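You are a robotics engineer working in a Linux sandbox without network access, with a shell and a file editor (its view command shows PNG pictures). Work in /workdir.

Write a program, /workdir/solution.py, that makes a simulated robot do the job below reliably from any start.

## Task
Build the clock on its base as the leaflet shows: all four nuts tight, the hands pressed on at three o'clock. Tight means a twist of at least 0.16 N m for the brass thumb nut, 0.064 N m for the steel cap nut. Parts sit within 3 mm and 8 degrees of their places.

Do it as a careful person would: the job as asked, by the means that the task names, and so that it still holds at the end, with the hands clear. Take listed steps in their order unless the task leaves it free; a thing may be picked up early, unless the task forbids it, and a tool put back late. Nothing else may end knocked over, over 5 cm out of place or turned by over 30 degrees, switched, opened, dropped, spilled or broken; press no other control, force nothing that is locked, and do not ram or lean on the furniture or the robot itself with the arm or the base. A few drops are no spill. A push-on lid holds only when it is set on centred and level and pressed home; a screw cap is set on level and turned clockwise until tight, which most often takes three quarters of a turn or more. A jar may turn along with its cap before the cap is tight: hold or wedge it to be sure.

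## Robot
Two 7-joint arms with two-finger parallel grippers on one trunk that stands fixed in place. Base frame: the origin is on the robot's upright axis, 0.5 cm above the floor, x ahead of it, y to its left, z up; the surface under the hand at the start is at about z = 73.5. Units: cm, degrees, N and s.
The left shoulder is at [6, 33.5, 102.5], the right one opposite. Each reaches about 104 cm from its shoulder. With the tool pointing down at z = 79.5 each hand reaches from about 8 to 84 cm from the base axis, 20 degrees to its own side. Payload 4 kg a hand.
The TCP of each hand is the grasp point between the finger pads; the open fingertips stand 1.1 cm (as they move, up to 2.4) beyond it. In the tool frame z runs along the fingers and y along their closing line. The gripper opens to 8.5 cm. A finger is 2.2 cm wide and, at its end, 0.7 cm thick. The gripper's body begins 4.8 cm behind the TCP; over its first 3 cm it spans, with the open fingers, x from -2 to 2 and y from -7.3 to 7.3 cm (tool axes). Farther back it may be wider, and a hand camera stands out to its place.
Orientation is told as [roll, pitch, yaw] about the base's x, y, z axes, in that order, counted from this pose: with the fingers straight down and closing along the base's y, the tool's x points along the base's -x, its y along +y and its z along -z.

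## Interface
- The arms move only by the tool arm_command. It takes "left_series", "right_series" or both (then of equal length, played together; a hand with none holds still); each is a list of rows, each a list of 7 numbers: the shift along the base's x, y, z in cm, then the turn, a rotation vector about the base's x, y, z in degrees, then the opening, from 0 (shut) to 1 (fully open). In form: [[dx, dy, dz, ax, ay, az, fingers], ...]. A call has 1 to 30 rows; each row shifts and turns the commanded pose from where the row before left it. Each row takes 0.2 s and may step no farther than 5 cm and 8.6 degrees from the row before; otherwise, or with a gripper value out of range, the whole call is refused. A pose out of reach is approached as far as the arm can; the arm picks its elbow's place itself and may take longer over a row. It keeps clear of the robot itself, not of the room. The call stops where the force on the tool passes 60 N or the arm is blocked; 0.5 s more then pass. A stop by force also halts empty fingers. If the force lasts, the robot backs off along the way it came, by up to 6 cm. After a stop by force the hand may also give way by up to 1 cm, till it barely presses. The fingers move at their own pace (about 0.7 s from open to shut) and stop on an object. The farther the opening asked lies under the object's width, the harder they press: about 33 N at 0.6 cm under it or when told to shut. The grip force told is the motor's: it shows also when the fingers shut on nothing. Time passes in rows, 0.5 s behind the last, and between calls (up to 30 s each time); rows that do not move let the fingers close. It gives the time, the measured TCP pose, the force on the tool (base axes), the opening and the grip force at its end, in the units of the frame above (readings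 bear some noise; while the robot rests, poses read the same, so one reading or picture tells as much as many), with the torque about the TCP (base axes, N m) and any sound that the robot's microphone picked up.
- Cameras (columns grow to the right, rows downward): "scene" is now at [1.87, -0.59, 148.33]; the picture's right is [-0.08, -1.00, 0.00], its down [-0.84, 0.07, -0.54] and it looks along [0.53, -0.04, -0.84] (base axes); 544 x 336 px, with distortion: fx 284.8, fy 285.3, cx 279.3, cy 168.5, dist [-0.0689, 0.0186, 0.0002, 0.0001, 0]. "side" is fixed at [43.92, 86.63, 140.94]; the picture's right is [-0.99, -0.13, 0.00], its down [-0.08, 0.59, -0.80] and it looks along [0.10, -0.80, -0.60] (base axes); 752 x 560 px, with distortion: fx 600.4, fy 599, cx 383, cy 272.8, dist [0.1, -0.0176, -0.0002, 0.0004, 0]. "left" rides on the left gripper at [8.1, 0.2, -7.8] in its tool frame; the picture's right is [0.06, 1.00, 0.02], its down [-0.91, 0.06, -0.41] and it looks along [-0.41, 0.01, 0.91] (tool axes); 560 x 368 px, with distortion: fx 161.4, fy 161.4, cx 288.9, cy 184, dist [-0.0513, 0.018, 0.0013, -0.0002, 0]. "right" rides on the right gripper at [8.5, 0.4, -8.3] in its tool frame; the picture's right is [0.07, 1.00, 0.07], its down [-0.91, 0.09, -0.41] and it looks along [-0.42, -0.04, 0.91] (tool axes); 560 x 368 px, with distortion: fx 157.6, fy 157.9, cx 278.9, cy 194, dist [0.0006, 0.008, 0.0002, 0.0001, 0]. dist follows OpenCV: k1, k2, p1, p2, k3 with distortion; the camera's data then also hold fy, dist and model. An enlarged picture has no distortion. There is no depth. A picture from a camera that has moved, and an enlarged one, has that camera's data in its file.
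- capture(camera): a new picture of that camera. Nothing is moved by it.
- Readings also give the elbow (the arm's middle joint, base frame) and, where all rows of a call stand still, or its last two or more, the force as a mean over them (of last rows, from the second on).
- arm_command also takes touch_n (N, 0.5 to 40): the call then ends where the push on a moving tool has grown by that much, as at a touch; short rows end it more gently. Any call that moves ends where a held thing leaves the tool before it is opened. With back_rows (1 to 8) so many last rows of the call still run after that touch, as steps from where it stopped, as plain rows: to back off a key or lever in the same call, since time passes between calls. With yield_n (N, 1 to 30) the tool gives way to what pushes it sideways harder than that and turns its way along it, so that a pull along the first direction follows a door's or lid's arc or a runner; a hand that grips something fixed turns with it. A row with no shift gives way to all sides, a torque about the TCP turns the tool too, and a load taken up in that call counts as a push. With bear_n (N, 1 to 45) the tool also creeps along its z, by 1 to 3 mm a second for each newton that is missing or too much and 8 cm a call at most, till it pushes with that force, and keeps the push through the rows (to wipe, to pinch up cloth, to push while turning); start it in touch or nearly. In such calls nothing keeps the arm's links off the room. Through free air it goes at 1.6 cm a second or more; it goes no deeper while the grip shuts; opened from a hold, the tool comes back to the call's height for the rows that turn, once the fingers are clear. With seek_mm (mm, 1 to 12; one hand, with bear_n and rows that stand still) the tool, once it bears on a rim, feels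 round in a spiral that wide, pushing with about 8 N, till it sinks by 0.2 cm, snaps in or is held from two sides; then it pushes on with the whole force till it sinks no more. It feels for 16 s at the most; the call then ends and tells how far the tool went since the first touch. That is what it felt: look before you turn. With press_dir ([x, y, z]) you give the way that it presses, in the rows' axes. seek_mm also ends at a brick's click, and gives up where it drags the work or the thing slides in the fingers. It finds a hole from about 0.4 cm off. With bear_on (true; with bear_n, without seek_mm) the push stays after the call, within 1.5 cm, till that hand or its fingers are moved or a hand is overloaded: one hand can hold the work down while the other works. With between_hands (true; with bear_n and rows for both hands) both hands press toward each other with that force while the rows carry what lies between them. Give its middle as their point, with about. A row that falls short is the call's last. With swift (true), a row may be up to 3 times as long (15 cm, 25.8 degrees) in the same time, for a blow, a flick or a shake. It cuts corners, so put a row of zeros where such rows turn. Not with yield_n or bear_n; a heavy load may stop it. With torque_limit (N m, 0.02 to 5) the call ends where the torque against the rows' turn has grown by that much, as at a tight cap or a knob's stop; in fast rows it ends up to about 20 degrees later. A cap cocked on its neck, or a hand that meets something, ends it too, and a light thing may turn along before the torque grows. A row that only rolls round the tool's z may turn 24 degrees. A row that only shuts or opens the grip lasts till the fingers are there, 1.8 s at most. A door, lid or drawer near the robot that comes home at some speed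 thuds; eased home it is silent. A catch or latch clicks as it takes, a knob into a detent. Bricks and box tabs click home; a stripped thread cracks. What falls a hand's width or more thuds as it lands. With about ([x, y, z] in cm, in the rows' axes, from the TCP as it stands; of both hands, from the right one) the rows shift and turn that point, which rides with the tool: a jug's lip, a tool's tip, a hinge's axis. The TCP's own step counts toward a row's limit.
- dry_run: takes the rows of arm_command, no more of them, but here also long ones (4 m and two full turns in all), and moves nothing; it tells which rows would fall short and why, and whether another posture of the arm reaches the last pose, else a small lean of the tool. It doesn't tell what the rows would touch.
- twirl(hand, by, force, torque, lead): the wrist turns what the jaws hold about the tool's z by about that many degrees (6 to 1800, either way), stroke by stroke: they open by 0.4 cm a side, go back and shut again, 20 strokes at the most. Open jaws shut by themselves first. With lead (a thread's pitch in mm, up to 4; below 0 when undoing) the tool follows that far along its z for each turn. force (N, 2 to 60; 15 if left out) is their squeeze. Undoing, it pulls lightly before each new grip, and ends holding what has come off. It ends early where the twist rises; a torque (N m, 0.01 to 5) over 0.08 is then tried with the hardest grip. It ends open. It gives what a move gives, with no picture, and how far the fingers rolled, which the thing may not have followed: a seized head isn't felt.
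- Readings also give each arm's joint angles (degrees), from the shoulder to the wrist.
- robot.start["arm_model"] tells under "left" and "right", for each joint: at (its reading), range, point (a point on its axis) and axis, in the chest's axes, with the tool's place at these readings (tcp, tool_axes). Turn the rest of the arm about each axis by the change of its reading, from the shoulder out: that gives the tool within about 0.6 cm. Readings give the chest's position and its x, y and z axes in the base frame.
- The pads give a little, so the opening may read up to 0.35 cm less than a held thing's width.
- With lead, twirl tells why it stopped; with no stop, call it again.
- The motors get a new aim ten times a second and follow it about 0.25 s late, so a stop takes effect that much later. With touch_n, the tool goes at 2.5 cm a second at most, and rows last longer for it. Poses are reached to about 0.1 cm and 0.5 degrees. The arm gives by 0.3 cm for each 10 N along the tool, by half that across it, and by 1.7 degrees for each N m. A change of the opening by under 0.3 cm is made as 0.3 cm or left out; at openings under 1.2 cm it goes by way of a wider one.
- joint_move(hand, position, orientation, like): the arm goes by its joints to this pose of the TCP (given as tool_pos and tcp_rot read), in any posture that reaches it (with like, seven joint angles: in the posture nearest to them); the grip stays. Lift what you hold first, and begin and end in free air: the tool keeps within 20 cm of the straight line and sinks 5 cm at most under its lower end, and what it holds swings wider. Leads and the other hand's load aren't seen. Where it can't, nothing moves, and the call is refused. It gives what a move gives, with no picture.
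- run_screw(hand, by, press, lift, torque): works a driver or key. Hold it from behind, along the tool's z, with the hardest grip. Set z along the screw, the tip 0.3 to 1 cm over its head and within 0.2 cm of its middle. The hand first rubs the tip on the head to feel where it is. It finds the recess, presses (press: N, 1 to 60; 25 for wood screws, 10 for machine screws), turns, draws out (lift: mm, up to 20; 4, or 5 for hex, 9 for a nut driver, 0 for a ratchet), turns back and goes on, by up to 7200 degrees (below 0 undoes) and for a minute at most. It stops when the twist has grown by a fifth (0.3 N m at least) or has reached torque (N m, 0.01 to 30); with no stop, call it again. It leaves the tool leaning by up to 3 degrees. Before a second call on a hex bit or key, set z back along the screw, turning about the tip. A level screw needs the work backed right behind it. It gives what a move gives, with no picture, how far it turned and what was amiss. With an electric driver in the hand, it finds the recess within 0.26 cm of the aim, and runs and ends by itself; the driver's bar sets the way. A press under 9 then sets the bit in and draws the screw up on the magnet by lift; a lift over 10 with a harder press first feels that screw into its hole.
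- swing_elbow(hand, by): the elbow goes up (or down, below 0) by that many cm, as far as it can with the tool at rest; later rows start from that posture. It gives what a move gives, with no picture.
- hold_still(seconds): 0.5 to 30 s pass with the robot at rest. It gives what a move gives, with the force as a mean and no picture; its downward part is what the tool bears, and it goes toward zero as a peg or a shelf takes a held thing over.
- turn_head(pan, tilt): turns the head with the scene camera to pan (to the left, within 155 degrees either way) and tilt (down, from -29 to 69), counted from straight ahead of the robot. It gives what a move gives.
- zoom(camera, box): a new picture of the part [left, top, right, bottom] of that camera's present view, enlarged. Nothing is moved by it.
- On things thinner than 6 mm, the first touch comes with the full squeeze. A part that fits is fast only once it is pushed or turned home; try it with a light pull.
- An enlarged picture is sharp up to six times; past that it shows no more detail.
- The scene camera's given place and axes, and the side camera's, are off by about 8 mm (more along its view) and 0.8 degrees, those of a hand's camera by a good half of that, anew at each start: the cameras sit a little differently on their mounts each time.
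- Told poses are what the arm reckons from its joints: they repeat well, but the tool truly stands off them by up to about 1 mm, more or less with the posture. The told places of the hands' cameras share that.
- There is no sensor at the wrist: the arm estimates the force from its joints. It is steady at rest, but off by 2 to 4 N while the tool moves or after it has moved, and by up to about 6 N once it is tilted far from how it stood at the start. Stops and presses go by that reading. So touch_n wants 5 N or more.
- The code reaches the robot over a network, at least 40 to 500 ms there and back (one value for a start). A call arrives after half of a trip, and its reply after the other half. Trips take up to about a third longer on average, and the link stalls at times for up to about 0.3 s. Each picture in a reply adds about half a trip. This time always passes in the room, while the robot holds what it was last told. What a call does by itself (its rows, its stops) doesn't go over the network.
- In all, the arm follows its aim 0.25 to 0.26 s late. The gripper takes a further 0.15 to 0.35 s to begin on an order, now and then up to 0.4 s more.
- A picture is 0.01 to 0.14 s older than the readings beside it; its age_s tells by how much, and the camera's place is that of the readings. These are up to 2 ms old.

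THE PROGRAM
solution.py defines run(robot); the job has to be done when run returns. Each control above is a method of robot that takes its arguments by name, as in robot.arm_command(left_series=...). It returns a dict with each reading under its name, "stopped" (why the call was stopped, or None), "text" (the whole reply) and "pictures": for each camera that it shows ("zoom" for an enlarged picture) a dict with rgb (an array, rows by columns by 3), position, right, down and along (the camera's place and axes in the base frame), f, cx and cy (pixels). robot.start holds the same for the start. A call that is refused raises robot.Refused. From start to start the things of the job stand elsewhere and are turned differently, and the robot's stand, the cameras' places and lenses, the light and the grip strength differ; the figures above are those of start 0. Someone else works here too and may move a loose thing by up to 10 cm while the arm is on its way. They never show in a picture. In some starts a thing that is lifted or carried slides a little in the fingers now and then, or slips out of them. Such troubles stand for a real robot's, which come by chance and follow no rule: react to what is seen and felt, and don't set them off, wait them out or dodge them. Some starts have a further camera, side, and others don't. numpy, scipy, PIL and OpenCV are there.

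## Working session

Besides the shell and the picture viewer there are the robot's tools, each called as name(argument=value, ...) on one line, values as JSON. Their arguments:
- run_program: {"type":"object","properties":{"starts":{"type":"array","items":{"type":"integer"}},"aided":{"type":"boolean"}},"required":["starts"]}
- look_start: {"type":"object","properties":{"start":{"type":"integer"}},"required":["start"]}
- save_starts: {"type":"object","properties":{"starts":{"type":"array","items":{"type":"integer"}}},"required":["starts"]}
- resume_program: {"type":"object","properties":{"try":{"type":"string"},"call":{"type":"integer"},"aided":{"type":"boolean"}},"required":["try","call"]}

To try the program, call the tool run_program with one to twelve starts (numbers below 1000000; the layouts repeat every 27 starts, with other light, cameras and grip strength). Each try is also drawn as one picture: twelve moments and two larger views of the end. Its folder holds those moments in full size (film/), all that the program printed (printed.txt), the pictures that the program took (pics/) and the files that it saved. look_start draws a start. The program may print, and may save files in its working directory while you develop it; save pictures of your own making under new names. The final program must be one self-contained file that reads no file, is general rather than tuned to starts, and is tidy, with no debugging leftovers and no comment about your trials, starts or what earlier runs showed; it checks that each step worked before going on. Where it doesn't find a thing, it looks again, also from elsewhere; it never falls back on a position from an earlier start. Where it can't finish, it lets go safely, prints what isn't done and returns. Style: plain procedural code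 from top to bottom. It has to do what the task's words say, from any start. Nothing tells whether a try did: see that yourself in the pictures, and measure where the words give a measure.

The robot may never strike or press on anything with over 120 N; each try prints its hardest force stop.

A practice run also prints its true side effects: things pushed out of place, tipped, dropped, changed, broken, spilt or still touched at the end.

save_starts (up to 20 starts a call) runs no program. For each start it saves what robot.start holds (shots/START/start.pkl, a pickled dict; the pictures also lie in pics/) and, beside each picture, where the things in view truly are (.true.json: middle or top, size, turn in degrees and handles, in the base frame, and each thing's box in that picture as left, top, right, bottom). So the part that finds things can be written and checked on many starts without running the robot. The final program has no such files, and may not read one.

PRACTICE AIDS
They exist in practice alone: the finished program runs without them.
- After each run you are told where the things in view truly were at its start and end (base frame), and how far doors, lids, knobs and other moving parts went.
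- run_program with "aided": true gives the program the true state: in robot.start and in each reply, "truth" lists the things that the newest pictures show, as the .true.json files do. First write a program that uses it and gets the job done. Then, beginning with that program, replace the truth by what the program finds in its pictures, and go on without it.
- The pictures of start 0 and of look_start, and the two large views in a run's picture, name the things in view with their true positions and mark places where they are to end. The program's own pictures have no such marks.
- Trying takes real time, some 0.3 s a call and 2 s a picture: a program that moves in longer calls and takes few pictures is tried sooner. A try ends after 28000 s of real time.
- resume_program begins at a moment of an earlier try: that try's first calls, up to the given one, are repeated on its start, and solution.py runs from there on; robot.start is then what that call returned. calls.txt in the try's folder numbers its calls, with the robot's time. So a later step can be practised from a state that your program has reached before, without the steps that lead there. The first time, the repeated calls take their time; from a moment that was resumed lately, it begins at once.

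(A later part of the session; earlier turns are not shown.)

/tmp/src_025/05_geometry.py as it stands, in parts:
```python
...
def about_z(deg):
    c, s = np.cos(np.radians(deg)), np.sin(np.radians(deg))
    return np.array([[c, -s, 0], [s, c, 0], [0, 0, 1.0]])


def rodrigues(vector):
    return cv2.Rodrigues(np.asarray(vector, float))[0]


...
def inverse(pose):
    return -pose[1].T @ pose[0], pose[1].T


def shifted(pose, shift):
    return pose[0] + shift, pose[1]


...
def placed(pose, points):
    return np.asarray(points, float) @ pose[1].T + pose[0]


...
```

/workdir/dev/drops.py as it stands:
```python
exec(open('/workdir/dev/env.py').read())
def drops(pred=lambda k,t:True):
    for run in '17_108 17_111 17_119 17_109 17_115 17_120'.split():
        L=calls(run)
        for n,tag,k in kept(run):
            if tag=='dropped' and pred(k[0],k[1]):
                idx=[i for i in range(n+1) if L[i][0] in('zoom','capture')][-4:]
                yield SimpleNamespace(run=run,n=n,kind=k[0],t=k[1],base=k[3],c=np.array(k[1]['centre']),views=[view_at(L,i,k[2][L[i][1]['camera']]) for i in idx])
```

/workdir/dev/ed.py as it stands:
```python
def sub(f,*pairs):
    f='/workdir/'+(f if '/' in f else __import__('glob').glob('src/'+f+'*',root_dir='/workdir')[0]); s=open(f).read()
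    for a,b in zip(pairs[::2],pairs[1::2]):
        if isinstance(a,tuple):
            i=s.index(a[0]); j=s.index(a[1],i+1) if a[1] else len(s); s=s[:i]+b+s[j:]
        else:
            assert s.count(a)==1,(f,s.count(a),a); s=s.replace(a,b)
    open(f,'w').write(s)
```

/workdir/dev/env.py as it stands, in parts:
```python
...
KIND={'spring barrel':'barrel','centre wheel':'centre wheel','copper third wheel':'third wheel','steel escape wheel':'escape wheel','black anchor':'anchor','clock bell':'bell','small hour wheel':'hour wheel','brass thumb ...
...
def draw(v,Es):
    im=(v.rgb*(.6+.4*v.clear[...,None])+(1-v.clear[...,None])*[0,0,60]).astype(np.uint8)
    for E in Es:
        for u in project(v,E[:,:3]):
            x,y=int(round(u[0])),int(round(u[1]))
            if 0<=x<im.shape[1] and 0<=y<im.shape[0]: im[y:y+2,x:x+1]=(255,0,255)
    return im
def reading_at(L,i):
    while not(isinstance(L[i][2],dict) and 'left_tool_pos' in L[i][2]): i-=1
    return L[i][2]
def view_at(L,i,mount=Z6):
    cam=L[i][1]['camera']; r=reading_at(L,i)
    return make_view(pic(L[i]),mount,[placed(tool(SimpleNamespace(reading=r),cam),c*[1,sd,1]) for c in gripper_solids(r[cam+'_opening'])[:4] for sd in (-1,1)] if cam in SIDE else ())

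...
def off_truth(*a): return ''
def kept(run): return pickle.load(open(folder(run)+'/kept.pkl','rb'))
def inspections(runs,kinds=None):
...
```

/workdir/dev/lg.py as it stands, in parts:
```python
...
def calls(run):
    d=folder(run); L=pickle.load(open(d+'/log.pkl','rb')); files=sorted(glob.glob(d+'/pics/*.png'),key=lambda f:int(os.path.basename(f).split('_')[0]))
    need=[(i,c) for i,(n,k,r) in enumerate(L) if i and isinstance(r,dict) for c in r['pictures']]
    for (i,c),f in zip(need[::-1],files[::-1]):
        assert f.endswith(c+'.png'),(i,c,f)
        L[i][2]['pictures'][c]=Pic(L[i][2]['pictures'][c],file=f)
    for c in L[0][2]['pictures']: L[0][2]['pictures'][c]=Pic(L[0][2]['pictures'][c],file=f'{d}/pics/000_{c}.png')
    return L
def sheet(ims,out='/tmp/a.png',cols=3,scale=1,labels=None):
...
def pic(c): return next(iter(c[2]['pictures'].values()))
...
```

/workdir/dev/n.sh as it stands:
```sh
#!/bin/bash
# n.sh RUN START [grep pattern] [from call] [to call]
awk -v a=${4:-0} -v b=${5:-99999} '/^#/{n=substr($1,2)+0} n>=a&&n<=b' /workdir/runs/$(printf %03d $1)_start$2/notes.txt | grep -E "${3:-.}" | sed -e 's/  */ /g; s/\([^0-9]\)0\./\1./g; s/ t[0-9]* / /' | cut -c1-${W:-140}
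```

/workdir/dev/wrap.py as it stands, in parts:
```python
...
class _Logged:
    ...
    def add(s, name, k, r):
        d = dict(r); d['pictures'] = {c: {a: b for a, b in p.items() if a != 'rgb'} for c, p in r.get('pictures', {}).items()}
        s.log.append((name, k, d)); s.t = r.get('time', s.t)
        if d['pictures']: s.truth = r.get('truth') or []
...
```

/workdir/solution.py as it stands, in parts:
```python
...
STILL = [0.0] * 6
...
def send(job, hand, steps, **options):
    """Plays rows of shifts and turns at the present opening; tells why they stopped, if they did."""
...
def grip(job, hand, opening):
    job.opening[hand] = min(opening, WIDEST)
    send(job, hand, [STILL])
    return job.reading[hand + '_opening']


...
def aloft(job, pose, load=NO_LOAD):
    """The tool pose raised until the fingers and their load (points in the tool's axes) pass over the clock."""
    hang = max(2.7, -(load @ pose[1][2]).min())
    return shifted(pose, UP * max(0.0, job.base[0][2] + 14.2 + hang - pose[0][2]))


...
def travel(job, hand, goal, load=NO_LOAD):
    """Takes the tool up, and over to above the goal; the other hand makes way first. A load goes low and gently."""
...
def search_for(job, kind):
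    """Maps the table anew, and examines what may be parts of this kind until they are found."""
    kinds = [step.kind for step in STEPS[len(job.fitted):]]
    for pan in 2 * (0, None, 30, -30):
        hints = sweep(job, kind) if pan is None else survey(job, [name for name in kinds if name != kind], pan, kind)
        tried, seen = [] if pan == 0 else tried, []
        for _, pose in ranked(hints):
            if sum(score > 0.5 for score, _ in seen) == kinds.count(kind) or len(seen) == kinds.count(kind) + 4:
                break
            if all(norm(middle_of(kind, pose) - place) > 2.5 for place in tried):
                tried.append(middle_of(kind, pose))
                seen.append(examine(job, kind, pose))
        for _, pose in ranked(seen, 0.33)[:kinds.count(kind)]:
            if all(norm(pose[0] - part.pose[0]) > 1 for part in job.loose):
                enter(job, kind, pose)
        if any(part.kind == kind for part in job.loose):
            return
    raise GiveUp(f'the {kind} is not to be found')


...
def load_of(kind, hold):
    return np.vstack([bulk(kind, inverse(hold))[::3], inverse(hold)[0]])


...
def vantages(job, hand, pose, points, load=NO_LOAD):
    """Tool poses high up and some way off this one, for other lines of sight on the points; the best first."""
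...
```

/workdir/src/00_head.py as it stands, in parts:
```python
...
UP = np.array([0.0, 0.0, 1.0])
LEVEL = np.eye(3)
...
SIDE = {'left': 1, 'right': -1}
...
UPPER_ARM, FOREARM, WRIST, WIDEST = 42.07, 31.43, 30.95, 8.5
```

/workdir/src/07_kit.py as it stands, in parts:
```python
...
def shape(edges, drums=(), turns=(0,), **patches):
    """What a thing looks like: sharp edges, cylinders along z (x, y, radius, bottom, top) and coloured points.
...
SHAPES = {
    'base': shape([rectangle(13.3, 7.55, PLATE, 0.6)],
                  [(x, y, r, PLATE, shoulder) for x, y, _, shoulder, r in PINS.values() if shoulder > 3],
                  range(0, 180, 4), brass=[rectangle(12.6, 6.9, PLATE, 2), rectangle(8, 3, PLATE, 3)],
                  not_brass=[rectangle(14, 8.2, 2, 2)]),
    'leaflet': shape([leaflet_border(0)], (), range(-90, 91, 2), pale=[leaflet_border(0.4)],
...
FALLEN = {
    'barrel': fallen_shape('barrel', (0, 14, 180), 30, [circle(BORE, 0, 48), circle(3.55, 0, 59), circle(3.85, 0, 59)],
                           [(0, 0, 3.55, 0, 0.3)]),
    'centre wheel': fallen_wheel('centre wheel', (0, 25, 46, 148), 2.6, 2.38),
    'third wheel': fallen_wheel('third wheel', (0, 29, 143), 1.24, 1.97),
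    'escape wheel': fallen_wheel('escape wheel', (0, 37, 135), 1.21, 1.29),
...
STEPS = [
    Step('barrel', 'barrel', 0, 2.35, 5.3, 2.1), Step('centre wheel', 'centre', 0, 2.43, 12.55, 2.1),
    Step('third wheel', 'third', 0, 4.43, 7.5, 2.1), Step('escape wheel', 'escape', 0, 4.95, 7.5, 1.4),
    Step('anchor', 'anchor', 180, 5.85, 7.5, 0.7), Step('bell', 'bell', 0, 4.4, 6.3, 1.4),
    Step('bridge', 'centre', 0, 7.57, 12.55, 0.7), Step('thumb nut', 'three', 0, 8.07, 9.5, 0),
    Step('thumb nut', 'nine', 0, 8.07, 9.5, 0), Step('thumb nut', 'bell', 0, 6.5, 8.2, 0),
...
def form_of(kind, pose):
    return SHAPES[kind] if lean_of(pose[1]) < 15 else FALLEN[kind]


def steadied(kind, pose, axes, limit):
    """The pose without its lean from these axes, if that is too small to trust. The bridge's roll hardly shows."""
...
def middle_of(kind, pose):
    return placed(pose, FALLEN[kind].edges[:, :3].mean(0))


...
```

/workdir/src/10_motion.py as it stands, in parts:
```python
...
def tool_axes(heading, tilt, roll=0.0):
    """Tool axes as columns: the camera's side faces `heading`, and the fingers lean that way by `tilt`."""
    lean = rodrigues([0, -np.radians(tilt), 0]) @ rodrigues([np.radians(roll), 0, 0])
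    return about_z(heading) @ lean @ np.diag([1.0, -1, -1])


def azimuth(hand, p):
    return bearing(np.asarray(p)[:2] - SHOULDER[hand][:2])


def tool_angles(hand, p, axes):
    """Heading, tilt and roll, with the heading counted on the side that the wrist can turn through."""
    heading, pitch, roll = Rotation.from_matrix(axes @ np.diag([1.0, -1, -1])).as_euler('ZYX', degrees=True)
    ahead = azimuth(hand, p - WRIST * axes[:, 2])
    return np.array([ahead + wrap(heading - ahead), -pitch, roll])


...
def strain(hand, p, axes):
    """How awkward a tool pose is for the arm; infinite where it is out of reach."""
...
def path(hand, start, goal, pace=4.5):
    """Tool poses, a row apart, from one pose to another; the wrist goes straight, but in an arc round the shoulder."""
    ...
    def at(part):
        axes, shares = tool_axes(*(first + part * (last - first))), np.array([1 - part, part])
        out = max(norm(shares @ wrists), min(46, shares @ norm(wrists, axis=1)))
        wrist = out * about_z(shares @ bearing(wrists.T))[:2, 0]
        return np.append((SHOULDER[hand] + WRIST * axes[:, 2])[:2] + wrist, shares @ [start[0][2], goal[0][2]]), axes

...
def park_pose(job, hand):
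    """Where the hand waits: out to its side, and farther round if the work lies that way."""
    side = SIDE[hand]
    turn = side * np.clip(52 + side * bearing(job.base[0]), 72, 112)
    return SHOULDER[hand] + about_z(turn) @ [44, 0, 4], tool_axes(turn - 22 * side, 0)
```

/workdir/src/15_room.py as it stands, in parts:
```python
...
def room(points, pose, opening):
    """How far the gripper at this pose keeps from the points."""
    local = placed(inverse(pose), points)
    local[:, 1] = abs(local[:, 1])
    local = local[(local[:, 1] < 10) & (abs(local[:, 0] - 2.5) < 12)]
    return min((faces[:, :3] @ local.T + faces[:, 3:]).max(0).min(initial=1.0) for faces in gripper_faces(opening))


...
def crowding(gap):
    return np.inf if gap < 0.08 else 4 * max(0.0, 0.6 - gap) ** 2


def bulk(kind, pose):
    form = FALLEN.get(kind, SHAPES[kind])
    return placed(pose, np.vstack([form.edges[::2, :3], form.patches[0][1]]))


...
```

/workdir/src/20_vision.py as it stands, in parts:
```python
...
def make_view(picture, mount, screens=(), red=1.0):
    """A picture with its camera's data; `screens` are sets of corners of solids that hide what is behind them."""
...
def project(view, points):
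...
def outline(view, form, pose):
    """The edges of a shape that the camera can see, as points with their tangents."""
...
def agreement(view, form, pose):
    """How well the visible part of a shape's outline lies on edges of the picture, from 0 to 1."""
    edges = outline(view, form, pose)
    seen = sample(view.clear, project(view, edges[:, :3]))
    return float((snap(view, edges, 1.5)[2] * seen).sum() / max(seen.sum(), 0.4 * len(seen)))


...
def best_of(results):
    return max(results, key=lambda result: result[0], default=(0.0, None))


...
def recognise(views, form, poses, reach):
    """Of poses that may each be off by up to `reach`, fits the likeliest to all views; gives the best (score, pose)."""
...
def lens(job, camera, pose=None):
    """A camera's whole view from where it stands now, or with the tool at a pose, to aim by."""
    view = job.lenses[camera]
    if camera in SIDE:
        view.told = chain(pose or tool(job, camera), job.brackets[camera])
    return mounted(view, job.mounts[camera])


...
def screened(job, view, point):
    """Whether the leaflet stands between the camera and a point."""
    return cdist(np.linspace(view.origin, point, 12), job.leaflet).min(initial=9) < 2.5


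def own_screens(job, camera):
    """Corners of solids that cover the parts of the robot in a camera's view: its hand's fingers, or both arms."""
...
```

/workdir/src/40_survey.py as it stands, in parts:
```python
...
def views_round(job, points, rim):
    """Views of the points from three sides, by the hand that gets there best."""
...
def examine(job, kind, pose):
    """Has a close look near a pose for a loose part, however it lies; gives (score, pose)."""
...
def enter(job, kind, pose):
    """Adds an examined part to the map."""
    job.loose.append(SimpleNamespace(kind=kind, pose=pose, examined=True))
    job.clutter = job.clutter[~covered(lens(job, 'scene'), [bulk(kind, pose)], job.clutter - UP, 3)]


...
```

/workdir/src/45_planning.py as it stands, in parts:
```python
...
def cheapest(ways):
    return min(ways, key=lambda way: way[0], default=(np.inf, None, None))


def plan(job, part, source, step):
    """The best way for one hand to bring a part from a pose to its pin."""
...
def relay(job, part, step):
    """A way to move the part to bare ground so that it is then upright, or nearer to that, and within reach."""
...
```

```bash
cd /workdir && dev/n.sh 30 212 . 0 330 | grep -v -E "survey|calib"
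```

```text
#9 table .65 [87.73 33.69 74.33]
#102 table .66 [86.27 34.08 73.11]
#125 blind [26.31 60.59 73.11] left 5035
#125 state 0
#125 == barrel barrel direct left .91 [20. -. .] [-31.39 -. ] 5.45 6.85
#127 spot barrel .59 off [-.03 -.01 .01] tilt 0
#131 inspect barrel .55 off [-.06 .05 . ] tilt 0 lean .0
#134 take barrel [.03 .01 .08] 5.38 False
#136 in hand barrel .72 [-.01 . . ] lean .1 off [-.07 -. -.03] tilt 0 5.38
#143 >> ['heard: thud', 'stopped in row 8 (left hand): the held thing left the tool; the commanded pose is now the measured o']
#144 LOST barrel
#148 follow .83 [-.01 -. .05]
#148 table .66 [86.27 34.08 73.11]
#173 examine barrel .12 lean .0 gap 1.92 [60.18 22.33 75.04] off [-4.62 -3.17 -.06] tilt 47
#181 examine barrel .14 lean 175.1 gap .17 [69.12 31.11 75.5 ] off [4.32 5.61 .4 ] tilt 47
#187 examine barrel .09 lean 179.0 gap .53 [61.4 18.77 75.69] off [-3.4 -6.73 .59] tilt 47
#193 examine barrel .1 lean 11.67 gap .35 [69.72 28.24 74.24] off [ 4.92 2.74 -.86] tilt 47
#199 examine barrel .1 lean 16.07 gap -3.81 [61.88 20.61 70.36] off [-2.92 -4.89 -4.74] tilt 47
#213 examine barrel .19 lean 14.43 gap 2.96 [64.69 25.52 77.03] off [-.11 .02 1.93] tilt 47
#219 examine barrel .13 lean 179.32 gap 2.58 [69.98 22.52 77.73] off [ 5.18 -2.98 2.63] tilt 47
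#225 examine barrel .09 lean 16.2 gap -.63 [70.29 22.45 73.55] off [ 5.49 -3.05 -1.55] tilt 47
#231 examine barrel .13 lean 14.59 gap -1.17 [69.32 31.96 72.91] off [ 4.52 6.46 -2.19] tilt 47
#237 examine barrel .08 lean 14.42 gap -.91 [68.63 16.78 73.16] off [ 3.83 -8.72 -1.94] tilt 47
#241 follow .8 [-.18 -.12 .09]
#241 table .61 [86.24 34.01 73.11]
#264 blind [ 66.21 -35.38 73.11] right 7503
#267 blind [ 87.04 -29.93 73.11] right 3886
#271 blind [27.21 57.73 73.11] left 4904
#277 examine barrel .11 lean 177.07 gap .22 [60. 30.38 75.46] off [-4.8 4.88 .36] tilt 47
#283 examine barrel .11 lean 177.47 gap 2.56 [65.87 31.82 77.78] off [1.07 6.32 2.68] tilt 47
#289 examine barrel .12 lean 14.27 gap .68 [63.74 24.28 74.74] off [-1.06 -1.22 -.36] tilt 47
#295 examine barrel .1 lean 174.96 gap .34 [63.1 9.85 75.68] off [ -1.7 -15.65 .58] tilt 47
#301 examine barrel .16 lean 16.61 gap 1.01 [41.01 52.01 75.22] off [-23.79 26.51 .12] tilt 47
#307 follow .81 [ .18 .07 -.14]
#307 table .64 [86.48 33.79 73.11]
```

```bash
cd /workdir && python3 - <<'P'
import sys; sys.path.insert(0,'dev')
from env import *
ims=[];lab=[]
for run,idx in (('30_268',[149,152,198,200,202]),('30_212',[209,211,213])):
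    L=calls(run)
    for i in idx:
        while L[i][0] not in('zoom','capture'): i-=1
        ims.append(draw(view_at(L,i),[]));lab.append(f'{run} {i} {L[i][1]["camera"]}')
        r=reading_at(L,i); print(lab[-1],r['left_tool_pos'],r['left_tcp_rot'])
sheet(ims,cols=3,scale=.9,labels=lab)
L=calls('30_204')
for i in range(139,147): print(i,L[i][0],L[i][2].get('left_tool_pos'),L[i][2].get('right_tool_pos'),L[i][2].get('right_tcp_rot'))
L=calls('30_212')
for i in range(136,145): print(i,L[i][0],L[i][2].get('left_tool_pos'),L[i][2].get('left_tcp_rot'),L[i][2].get('time'))
P
```

```text
30_268 149 left [22.93, 59.84, 90.29] [0.4, 12.1, 0.1]
30_268 152 left [23.48, 50.79, 80.05] [-0.1, 11.7, -0.1]
30_268 198 right [0.07, 76.99, 106.53] [-0.2, -0.3, -104.3]
30_268 200 right [0.06, 76.99, 106.53] [-0.2, -0.3, -104.3]
30_268 202 right [0.07, 76.98, 106.53] [-0.2, -0.3, -104.3]
30_212 209 left [61.91, 39.2, 93.56] [-0.2, 15.1, 172.5]
30_212 211 left [47.17, 28.04, 93.35] [0.1, 19.9, 172.5]
30_212 213 left [58.4, 13.42, 93.47] [0.1, 15.3, 172.5]
139 zoom None None None
140 zoom None None None
141 zoom None None None
142 zoom None None None
143 zoom None None None
144 zoom None None None
145 zoom None None None
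146 arm_command [19.6, 75.15, 106.48] [19.57, -75.22, 106.5] [-0.3, 0.1, 130.1]
136 zoom None None None
137 arm_command [62.8, 33.67, 90.14] [-0.1, 0.2, 148.7] 189.1
138 zoom None None None
139 zoom None None None
140 zoom None None None
141 zoom None None None
142 zoom None None None
143 arm_command [64.95, 24.87, 90.17] [0.1, -0.3, 148.8] 192.1
144 arm_command [64.94, 24.88, 90.19] [0.1, -0.3, 148.8] 192.9
```

View /tmp/a.png

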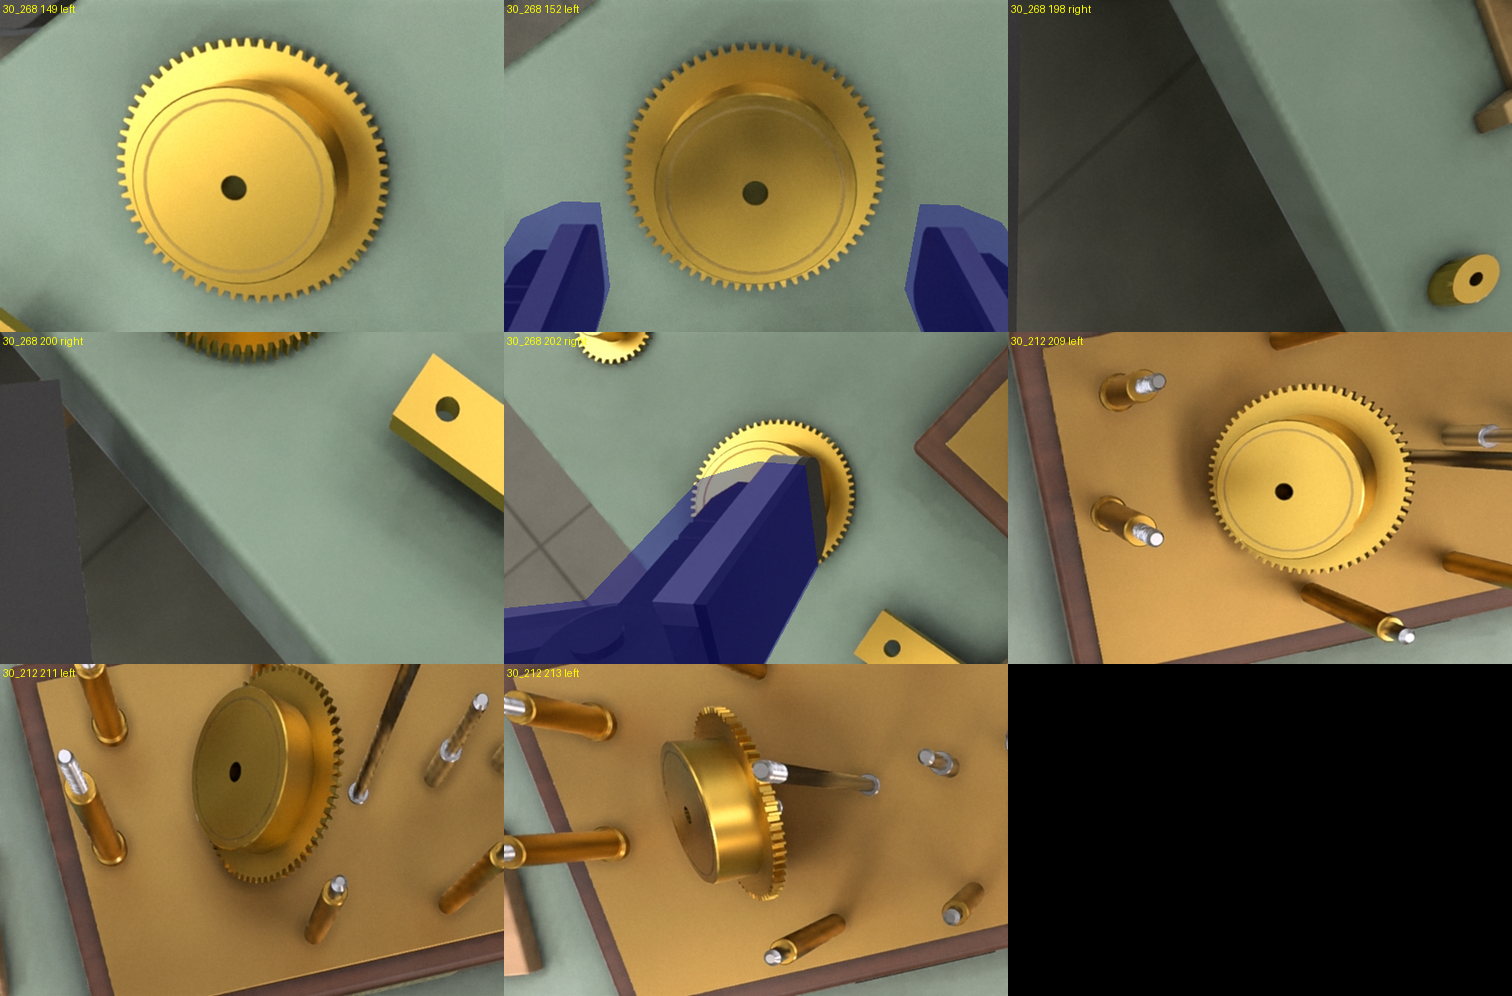

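```bash
cd /workdir && python3 - <<'P'
import sys; sys.path.insert(0,'dev')
from ed import sub
sub('10',("    length = 10 * norm(","def rows_through"),'''    count = int(norm(last - first) / 8) + 1
    while True:
        poses = [at(k / count) for k in range(count + 1)]
        longest = norm(np.diff([p for p, _ in poses], axis=0), axis=1).max()
        if longest <= pace:
            return poses[1:]
        count = int(count * longest / pace) + 1


''')
sub('30',("    ahead, stations = azimuth(hand, point), []","def overview"),'''    ahead, best = azimuth(hand, point), (np.inf, park_pose(job, hand))
    options = product(range(-36, 16, 2), range(0, 50, 5), (0, 60, -60, 120, -120))
    for cost, out, lean, twist in sorted((0.3 * abs(out) + 0.1 * abs(tilt - lean) + abs(twist) / 15, out, lean, twist)
                                         for out, lean, twist in options):
        if cost >= best[0]:
            break
        axes = tool_axes(ahead - turn * SIDE[hand] + twist, lean)
        eye = point + about_z(ahead) @ [offset[0] + out, offset[1], 0]
        pose = np.append((eye - axes @ job.brackets[hand][0])[:2], job.base[0][2] + 21 - lean / 25), axes
        cost += strain(hand, *pose)
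        if cost < best[0]:
            view = lens(job, hand, pose)
            askance = max(0.0, norm(project(view, point) - view.middle) / view.focal[0] - 0.6)
            cost += 9 * (askance + crowding(room(job.leaflet, pose, WIDEST))) + 20 * screened(job, view, point)
            best = cheapest([best, (cost, pose)])
    return best


'''.replace('twist','swing'))
sub('40',"stations[hand][1] if stations[hand][0] < np.inf else park_pose(job, hand))","stations[hand][1])",
"sum(cost for cost, _ in stations[side])","sum(min(cost, 40) for cost, _ in stations[side])")
sub('50','''    score = min(score, agreement(low, form_of(kind, pose), pose))
''','''    score = min(score, agreement(low, form_of(kind, pose), pose) * 1.35)
''')
P
cat > dev/t_low.py <<'P'
from env import *
runs=[os.path.basename(d).replace('start','') for d in sorted(glob.glob('/workdir/runs/0[23]*')) if os.path.exists(d+'/kept.pkl') and os.path.exists(d+'/pics')]
R={}
for run in runs:
  try:
    for I in inspections([run]):
        f=form_of(I.kind,I.pose); a=[agreement(v,f,I.pose) for v in I.views]
        R.setdefault(I.kind,[]).append(round(a[1],2))
        if a[1]<.45: print(run,I.n,I.kind,np.round(a,2),None if I.true is None else np.round(I.pose[0]-I.true[0],2))
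  except Exception as e: print(run,'ERR',e)
for k,v in R.items(): print(k,sorted(v)[:8])
P
cd dev && python3 t_low.py
```

```text
020_165 708 thumb nut [0.85 0.09] [ 0.03  0.03 -0.  ]
020_166 226 escape wheel [0.67 0.06] [-0.04  0.08  0.07]
020_168 237 escape wheel [0.63 0.05] [ 0.02 -0.06 -0.04]
020_171 199 third wheel [0.71 0.05] [ 0.05 -0.04 -0.03]
020_171 274 escape wheel [0.55 0.43] [ 0.15 -0.18 -0.07]
020_172 208 escape wheel [0.69 0.1 ] [-0.01  0.01 -0.2 ]
020_174 254 anchor [0.79 0.06] [0.09 0.13 0.12]
021_172 750 hour wheel [0.55 0.09] [0.03 0.07 0.06]
021_190 203 third wheel [0.68 0.05] [ 0.01  0.04 -0.04]
025_21 232 escape wheel [0.74 0.04] None
025_22 194 third wheel [0.7  0.08] None
025_24 246 escape wheel [0.71 0.05] None
025_25 135 barrel [0.68 0.07] None
030_214 284 anchor [0.84 0.04] [-0.05  0.04  0.09]
030_241 317 bell [0.77 0.45] [-0.06  0.14  0.04]
030_268 152 barrel [0.66 0.36] [-0.06  0.09  0.1 ]
barrel [0.07, 0.36, 0.45, 0.5, 0.51, 0.53, 0.54, 0.56]
centre wheel [0.48, 0.49, 0.58, 0.58, 0.63, 0.64, 0.65, 0.65]
third wheel [0.05, 0.05, 0.08, 0.57, 0.58, 0.6, 0.61, 0.61]
escape wheel [0.04, 0.05, 0.05, 0.06, 0.1, 0.43, 0.51, 0.52]
anchor [0.04, 0.06, 0.61, 0.68, 0.7, 0.71, 0.72, 0.72]
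bell [0.45, 0.49, 0.53, 0.58, 0.58, 0.6, 0.61, 0.61]
bridge [0.82, 0.83, 0.83, 0.84, 0.84, 0.84, 0.85, 0.85]
thumb nut [0.09, 0.52, 0.63, 0.65, 0.67, 0.67, 0.67, 0.68]
hour wheel [0.09, 0.46, 0.48, 0.52, 0.52, 0.55, 0.56, 0.56]
dial [0.62, 0.67, 0.68, 0.7, 0.71, 0.72, 0.73, 0.73]
hour hand [0.57, 0.64, 0.66, 0.66, 0.67, 0.68, 0.69, 0.69]
minute hand [0.62, 0.66, 0.69, 0.71, 0.71, 0.71, 0.73, 0.73]
cap nut [0.55, 0.59, 0.59, 0.61, 0.62, 0.62, 0.63, 0.64]
```

```bash
cd /workdir && cat dev/t_rec.py | head -50; cat dev/t_far.py | head -40; df -h /workdir | tail -1
```

```text
exec(open('/workdir/dev/drops.py').read())
ims=[];lab=[];rng=np.random.default_rng(0)
for d in drops(lambda k,t: len(sys.argv)<2 or any(a in k for a in sys.argv[1:])):
    t0=time.time(); form=FALLEN[d.kind]; z=d.base[0][2]
    s0,p0=best_of(scan(d.views[1],form,grid(np.r_[d.c[:2]+.7,z],3,3,3).reshape(-1,3),1.8))
    mid=form.edges[:,:3].mean(0); near=placed(p0,mid) if p0 else d.c
    poses=[shifted(st,np.r_[(near-placed(st,mid))[:2],z]) for st in form.stances]
    s,p=recognise(d.views[2:],form,poses,2.5)
    E=form.edges[:,:3]; c=placed(p,(E.min(0)+E.max(0))/2); lean=lean_of(p[1]); tl=d.t['tilt']
    if d.kind in('thumb nut','bridge'): tl=min(tl,180-tl)
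    bad=abs(lean-tl)>5 or norm(c-d.c)>.4 or s<.4 or s0<.35
    if bad:
        print(d.run[3:],d.kind,'scene',round(s0,2),round(lean_of(p0[1])) if p0 else '','score',round(s,2),'lean',round(lean),tl,(c-d.c).round(1),round(time.time()-t0))
        for v in d.views[2:]: ims.append(crop(v,[outline(v,form,p)],d.c,min(8,max(d.t['size'])/2)+.8,180)); lab.append(d.run[3:]+d.kind)
    else: print(f"[{d.kind[:6]} {tl} {s0:.2f} {s:.2f}]",end=' ')
if ims: sheet(ims,cols=8,labels=lab)
exec(open('/workdir/dev/env.py').read())
job=SimpleNamespace(**pickle.loads([k for k in kept('19_140') if k[1]=='state'][0][2])); job.loose=[]; leaf=placed(inverse(job.base),job.leaflet)
for x,y,yaw in product(map(float,sys.argv[1].split(',')),(-10,0,8),(-115,-90,-65,90)):
    job.base=(np.array([x,y,74.]),about_z(yaw)); job.leaflet=placed((np.array([x+17,y,74]),about_z(0)),np.vstack([leaflet_border(i) for i in np.arange(0,14,2)])[:,:3]); out=[]
    for i,step in enumerate(STEPS):
        job.fitted=[(s.kind,seat_of(s)) for s in STEPS[:i]]; around=obstacles(job); target=chain(job.base,seat_of(step))
        ok=any(cheapest(ways_to_put(job,h,step.kind,target,hold,around,step.fall))[0]<np.inf for c,hold in holds(step.kind) for h in SIDE)
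        if not ok: out.append(step.kind+'/'+step.pin)
        elif step.kind in TWIST:
            try:
                s=plan_strokes(job,step)[3]
                if s<45: out.append(f'({step.pin} {s:.0f})')
            except GiveUp: out.append('turn '+step.pin)
    if out: print(x,y,yaw,out)
/dev/vda        252G  9.5G   72G  12% /
```

```bash
cd /workdir && python3 - <<'P'
import sys; sys.path.insert(0,'dev')
from ed import sub
sub('50','''    score = min(score, agreement(low, form_of(kind, pose), pose) * 1.35)
''','''    still_there = agreement(low, form_of(kind, pose), pose) > 0.22
''',"    return score > (0.28 if confirms else 0.4) and","    return still_there and score > (0.28 if confirms else 0.4) and")
sub('07',('def fallen_shape(','def fallen_wheel'),'''def stances_of(form, leans, step, axis=(0, 1, 0)):
    """Poses in which a shape stands on the level zero, leant by each of these angles and turned every way."""
    turns = [about_z(turn) @ rodrigues(np.radians(lean) * np.array(axis))
             for lean in leans for turn in range(0, 360, 360 if form.round and lean % 180 == 0 else step)]
    return [(-UP * (form.edges[:, :3] @ axes[2]).min(), axes) for axes in turns]


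def fallen_shape(kind, leans, step, edges, drums=(), axis=(0, 1, 0)):
    """A part's shape with its underside added, and the poses that it can rest in, by itself or propped up."""
    top = SHAPES[kind]
    form = shape([top.edges, *edges], [*top.drums, *drums])
    form.patches, form.round = top.patches[:1], len(top.stances) == 1
    form.stances = stances_of(form, leans, step, axis)
    form.propped = stances_of(form, *((range(15, 180, 15), 20) if form.round else ((-32, -16, 16, 32), step)))
    return form


''')
sub('40',('    form, middle = FALLEN[kind], middle_of(kind, pose)\n    views','    pose = steadied(kind, pose, LEVEL, 3)'),
'''    form, middle = FALLEN[kind], middle_of(kind, pose)
    on_clock = (abs(placed(inverse(job.base), middle)[:2]) < [19, 13]).all()
    views = views_round(job, np.vstack([bulk(kind, pose), bulk(kind, pose) + 4 * on_clock * UP]), 3.5)

    def poses(stances, heights):
        return [shifted(stance, np.append((middle - middle_of(kind, stance))[:2], job.base[0][2] + height))
                for stance in stances for height in heights]

    score, pose = recognise(views, form, poses(form.stances, [0.4]), 3)
    if score < 0.5 and on_clock:
        propped = poses(form.stances + form.propped, (0.4, 2.5, 5, 7.5))
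        score, pose = best_of([(score, pose), recognise(views, form, propped, 3)])
    for pair in combinations(views, 2) if score < 0.33 else ():
        pair_score, seen = recognise(pair, form, poses(form.stances, [0.4]) + [pose], 3)
        score, pose = best_of([(score, pose), (pair_score - 0.12, seen)])
''')
P
cat > dev/t_ex.py <<'P'
from env import *
import env
def note(*a,keep=None): print(*[round(float(x),2) if isinstance(x,(float,np.floating)) else x for x in a])
env.note=note
def state_at(run,n):
    return SimpleNamespace(**pickle.loads([k for k in kept(run) if k[1]=='state' and k[0]<=n][-1][2]))
def redo(run,n):
    L=calls(run); job=state_at(run,n); kind,pose,mounts=[k[2] for k in kept(run) if k[0]==n and k[1]=='examine'][0][:3]
    idx=[i for i in range(n+1) if L[i][0] in('zoom','capture')][-3:]; views=[]
    for i in idx:
        cam=L[i][1]['camera']; job.reading=reading_at(L,i)
        views.append(make_view(pic(L[i]),mounts[cam],own_screens(job,cam),job.reds[cam]))
    env.views_round=lambda *a: views
    T=[t for i in idx for t in L[i][2].get('truth') or [] if KIND.get(t['name'])==kind]
    hint=(np.r_[pose[0][:2],job.base[0][2]+1],LEVEL)
    t0=time.time(); s,p=examine(job,kind,hint); print('time',time.time()-t0,[(t['centre'],t['tilt']) for t in T[:1]])
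    return job,kind,p,views
if __name__=='__main__':
    job,kind,p,views=redo(sys.argv[1],int(sys.argv[2]))
    job.loose=[x for x in job.loose if x.kind!=kind]; enter(job,kind,p); part=job.loose[-1]; step=STEPS[len(job.fitted)]
    w=plan(job,part,p,step); print('plan',w.cost)
    if w.cost==np.inf: w=relay(job,part,step); print('relay',w and w.cost)
    if w: print(w.hand,tool_angles(w.hand,*w.take),w.opening)
    sheet([draw(v,[outline(v,FALLEN[kind],p)]) for v in views])
P
cd dev && python3 t_ex.py 30_212 213; python3 t_ex.py 30_212 181 | head -1;  python3 t_ex.py 30_212 289 | head -1
```

```text
examine barrel 0.48 lean 47.18 gap 2.17 [64.833 24.814 78.08 ] 
time 6.133142709732056 [([64.8, 25.5, 78.8], 47)]
plan 2.0186428915164014
left [ 87.799 -34.596  -7.785] 6.85
examine barrel 0.14 lean 176.66 gap -0.4 [68.878 31.671 74.861] 
examine barrel 0.42 lean 47.02 gap 2.17 [64.83  24.792 78.07 ] 
```

```bash
cd /workdir && cat > dev/x_drop.py <<'P'
_BASES = [(52.3,-4.9),(67.3,13.9),(73.5,-14.8),(73.8,-4.5),(65.3,19.1),(78.2,-9.7),(65.7,13.3),(73.3,15.1),(66.2,-2.3),(67.3,21.4),(70.6,-6.),(65.7,-9.9)]
_FIRST = [0, 1, 2, 3, 4, 5, 6, 7, 10, 11, 12, 14]
_locate, _done = locate_base, set()
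def locate_base(job, hand, goal, kind=None, held=None):
    n = len(job.fitted)
    if held and n not in _done and n >= _FIRST[norm(np.array(_BASES) - job.base[0][:2], axis=1).argmin()]:
        _done.add(n); rng = np.random.default_rng(int(abs(job.base[0][0]) * 10) + n)
        load = load_of(kind, inverse(held))
        first = vantages(job, hand, goal, goal[0][None], load)[0]
        off = (first[0] - goal[0]) * [1, 1, 0] * rng.uniform(0.05, 1.0)
        travel(job, hand, aloft(job, shifted(goal, off), load), load)
        note('DROP', kind, off)
        grip(job, hand, job.way.width + 0.5); send(job, hand, [STILL] * 3); grip(job, hand, 0)
        return False
    return _locate(job, hand, goal, kind, held)
P
cat src/*.py dev/x_drop.py dev/wrap.py | sed 's/for pan in 2 \* (0, None, 30, -30)/for pan in (0, None, 30)/' > solution.py; python3 -c "import solution"
```

```text
(no output)
```

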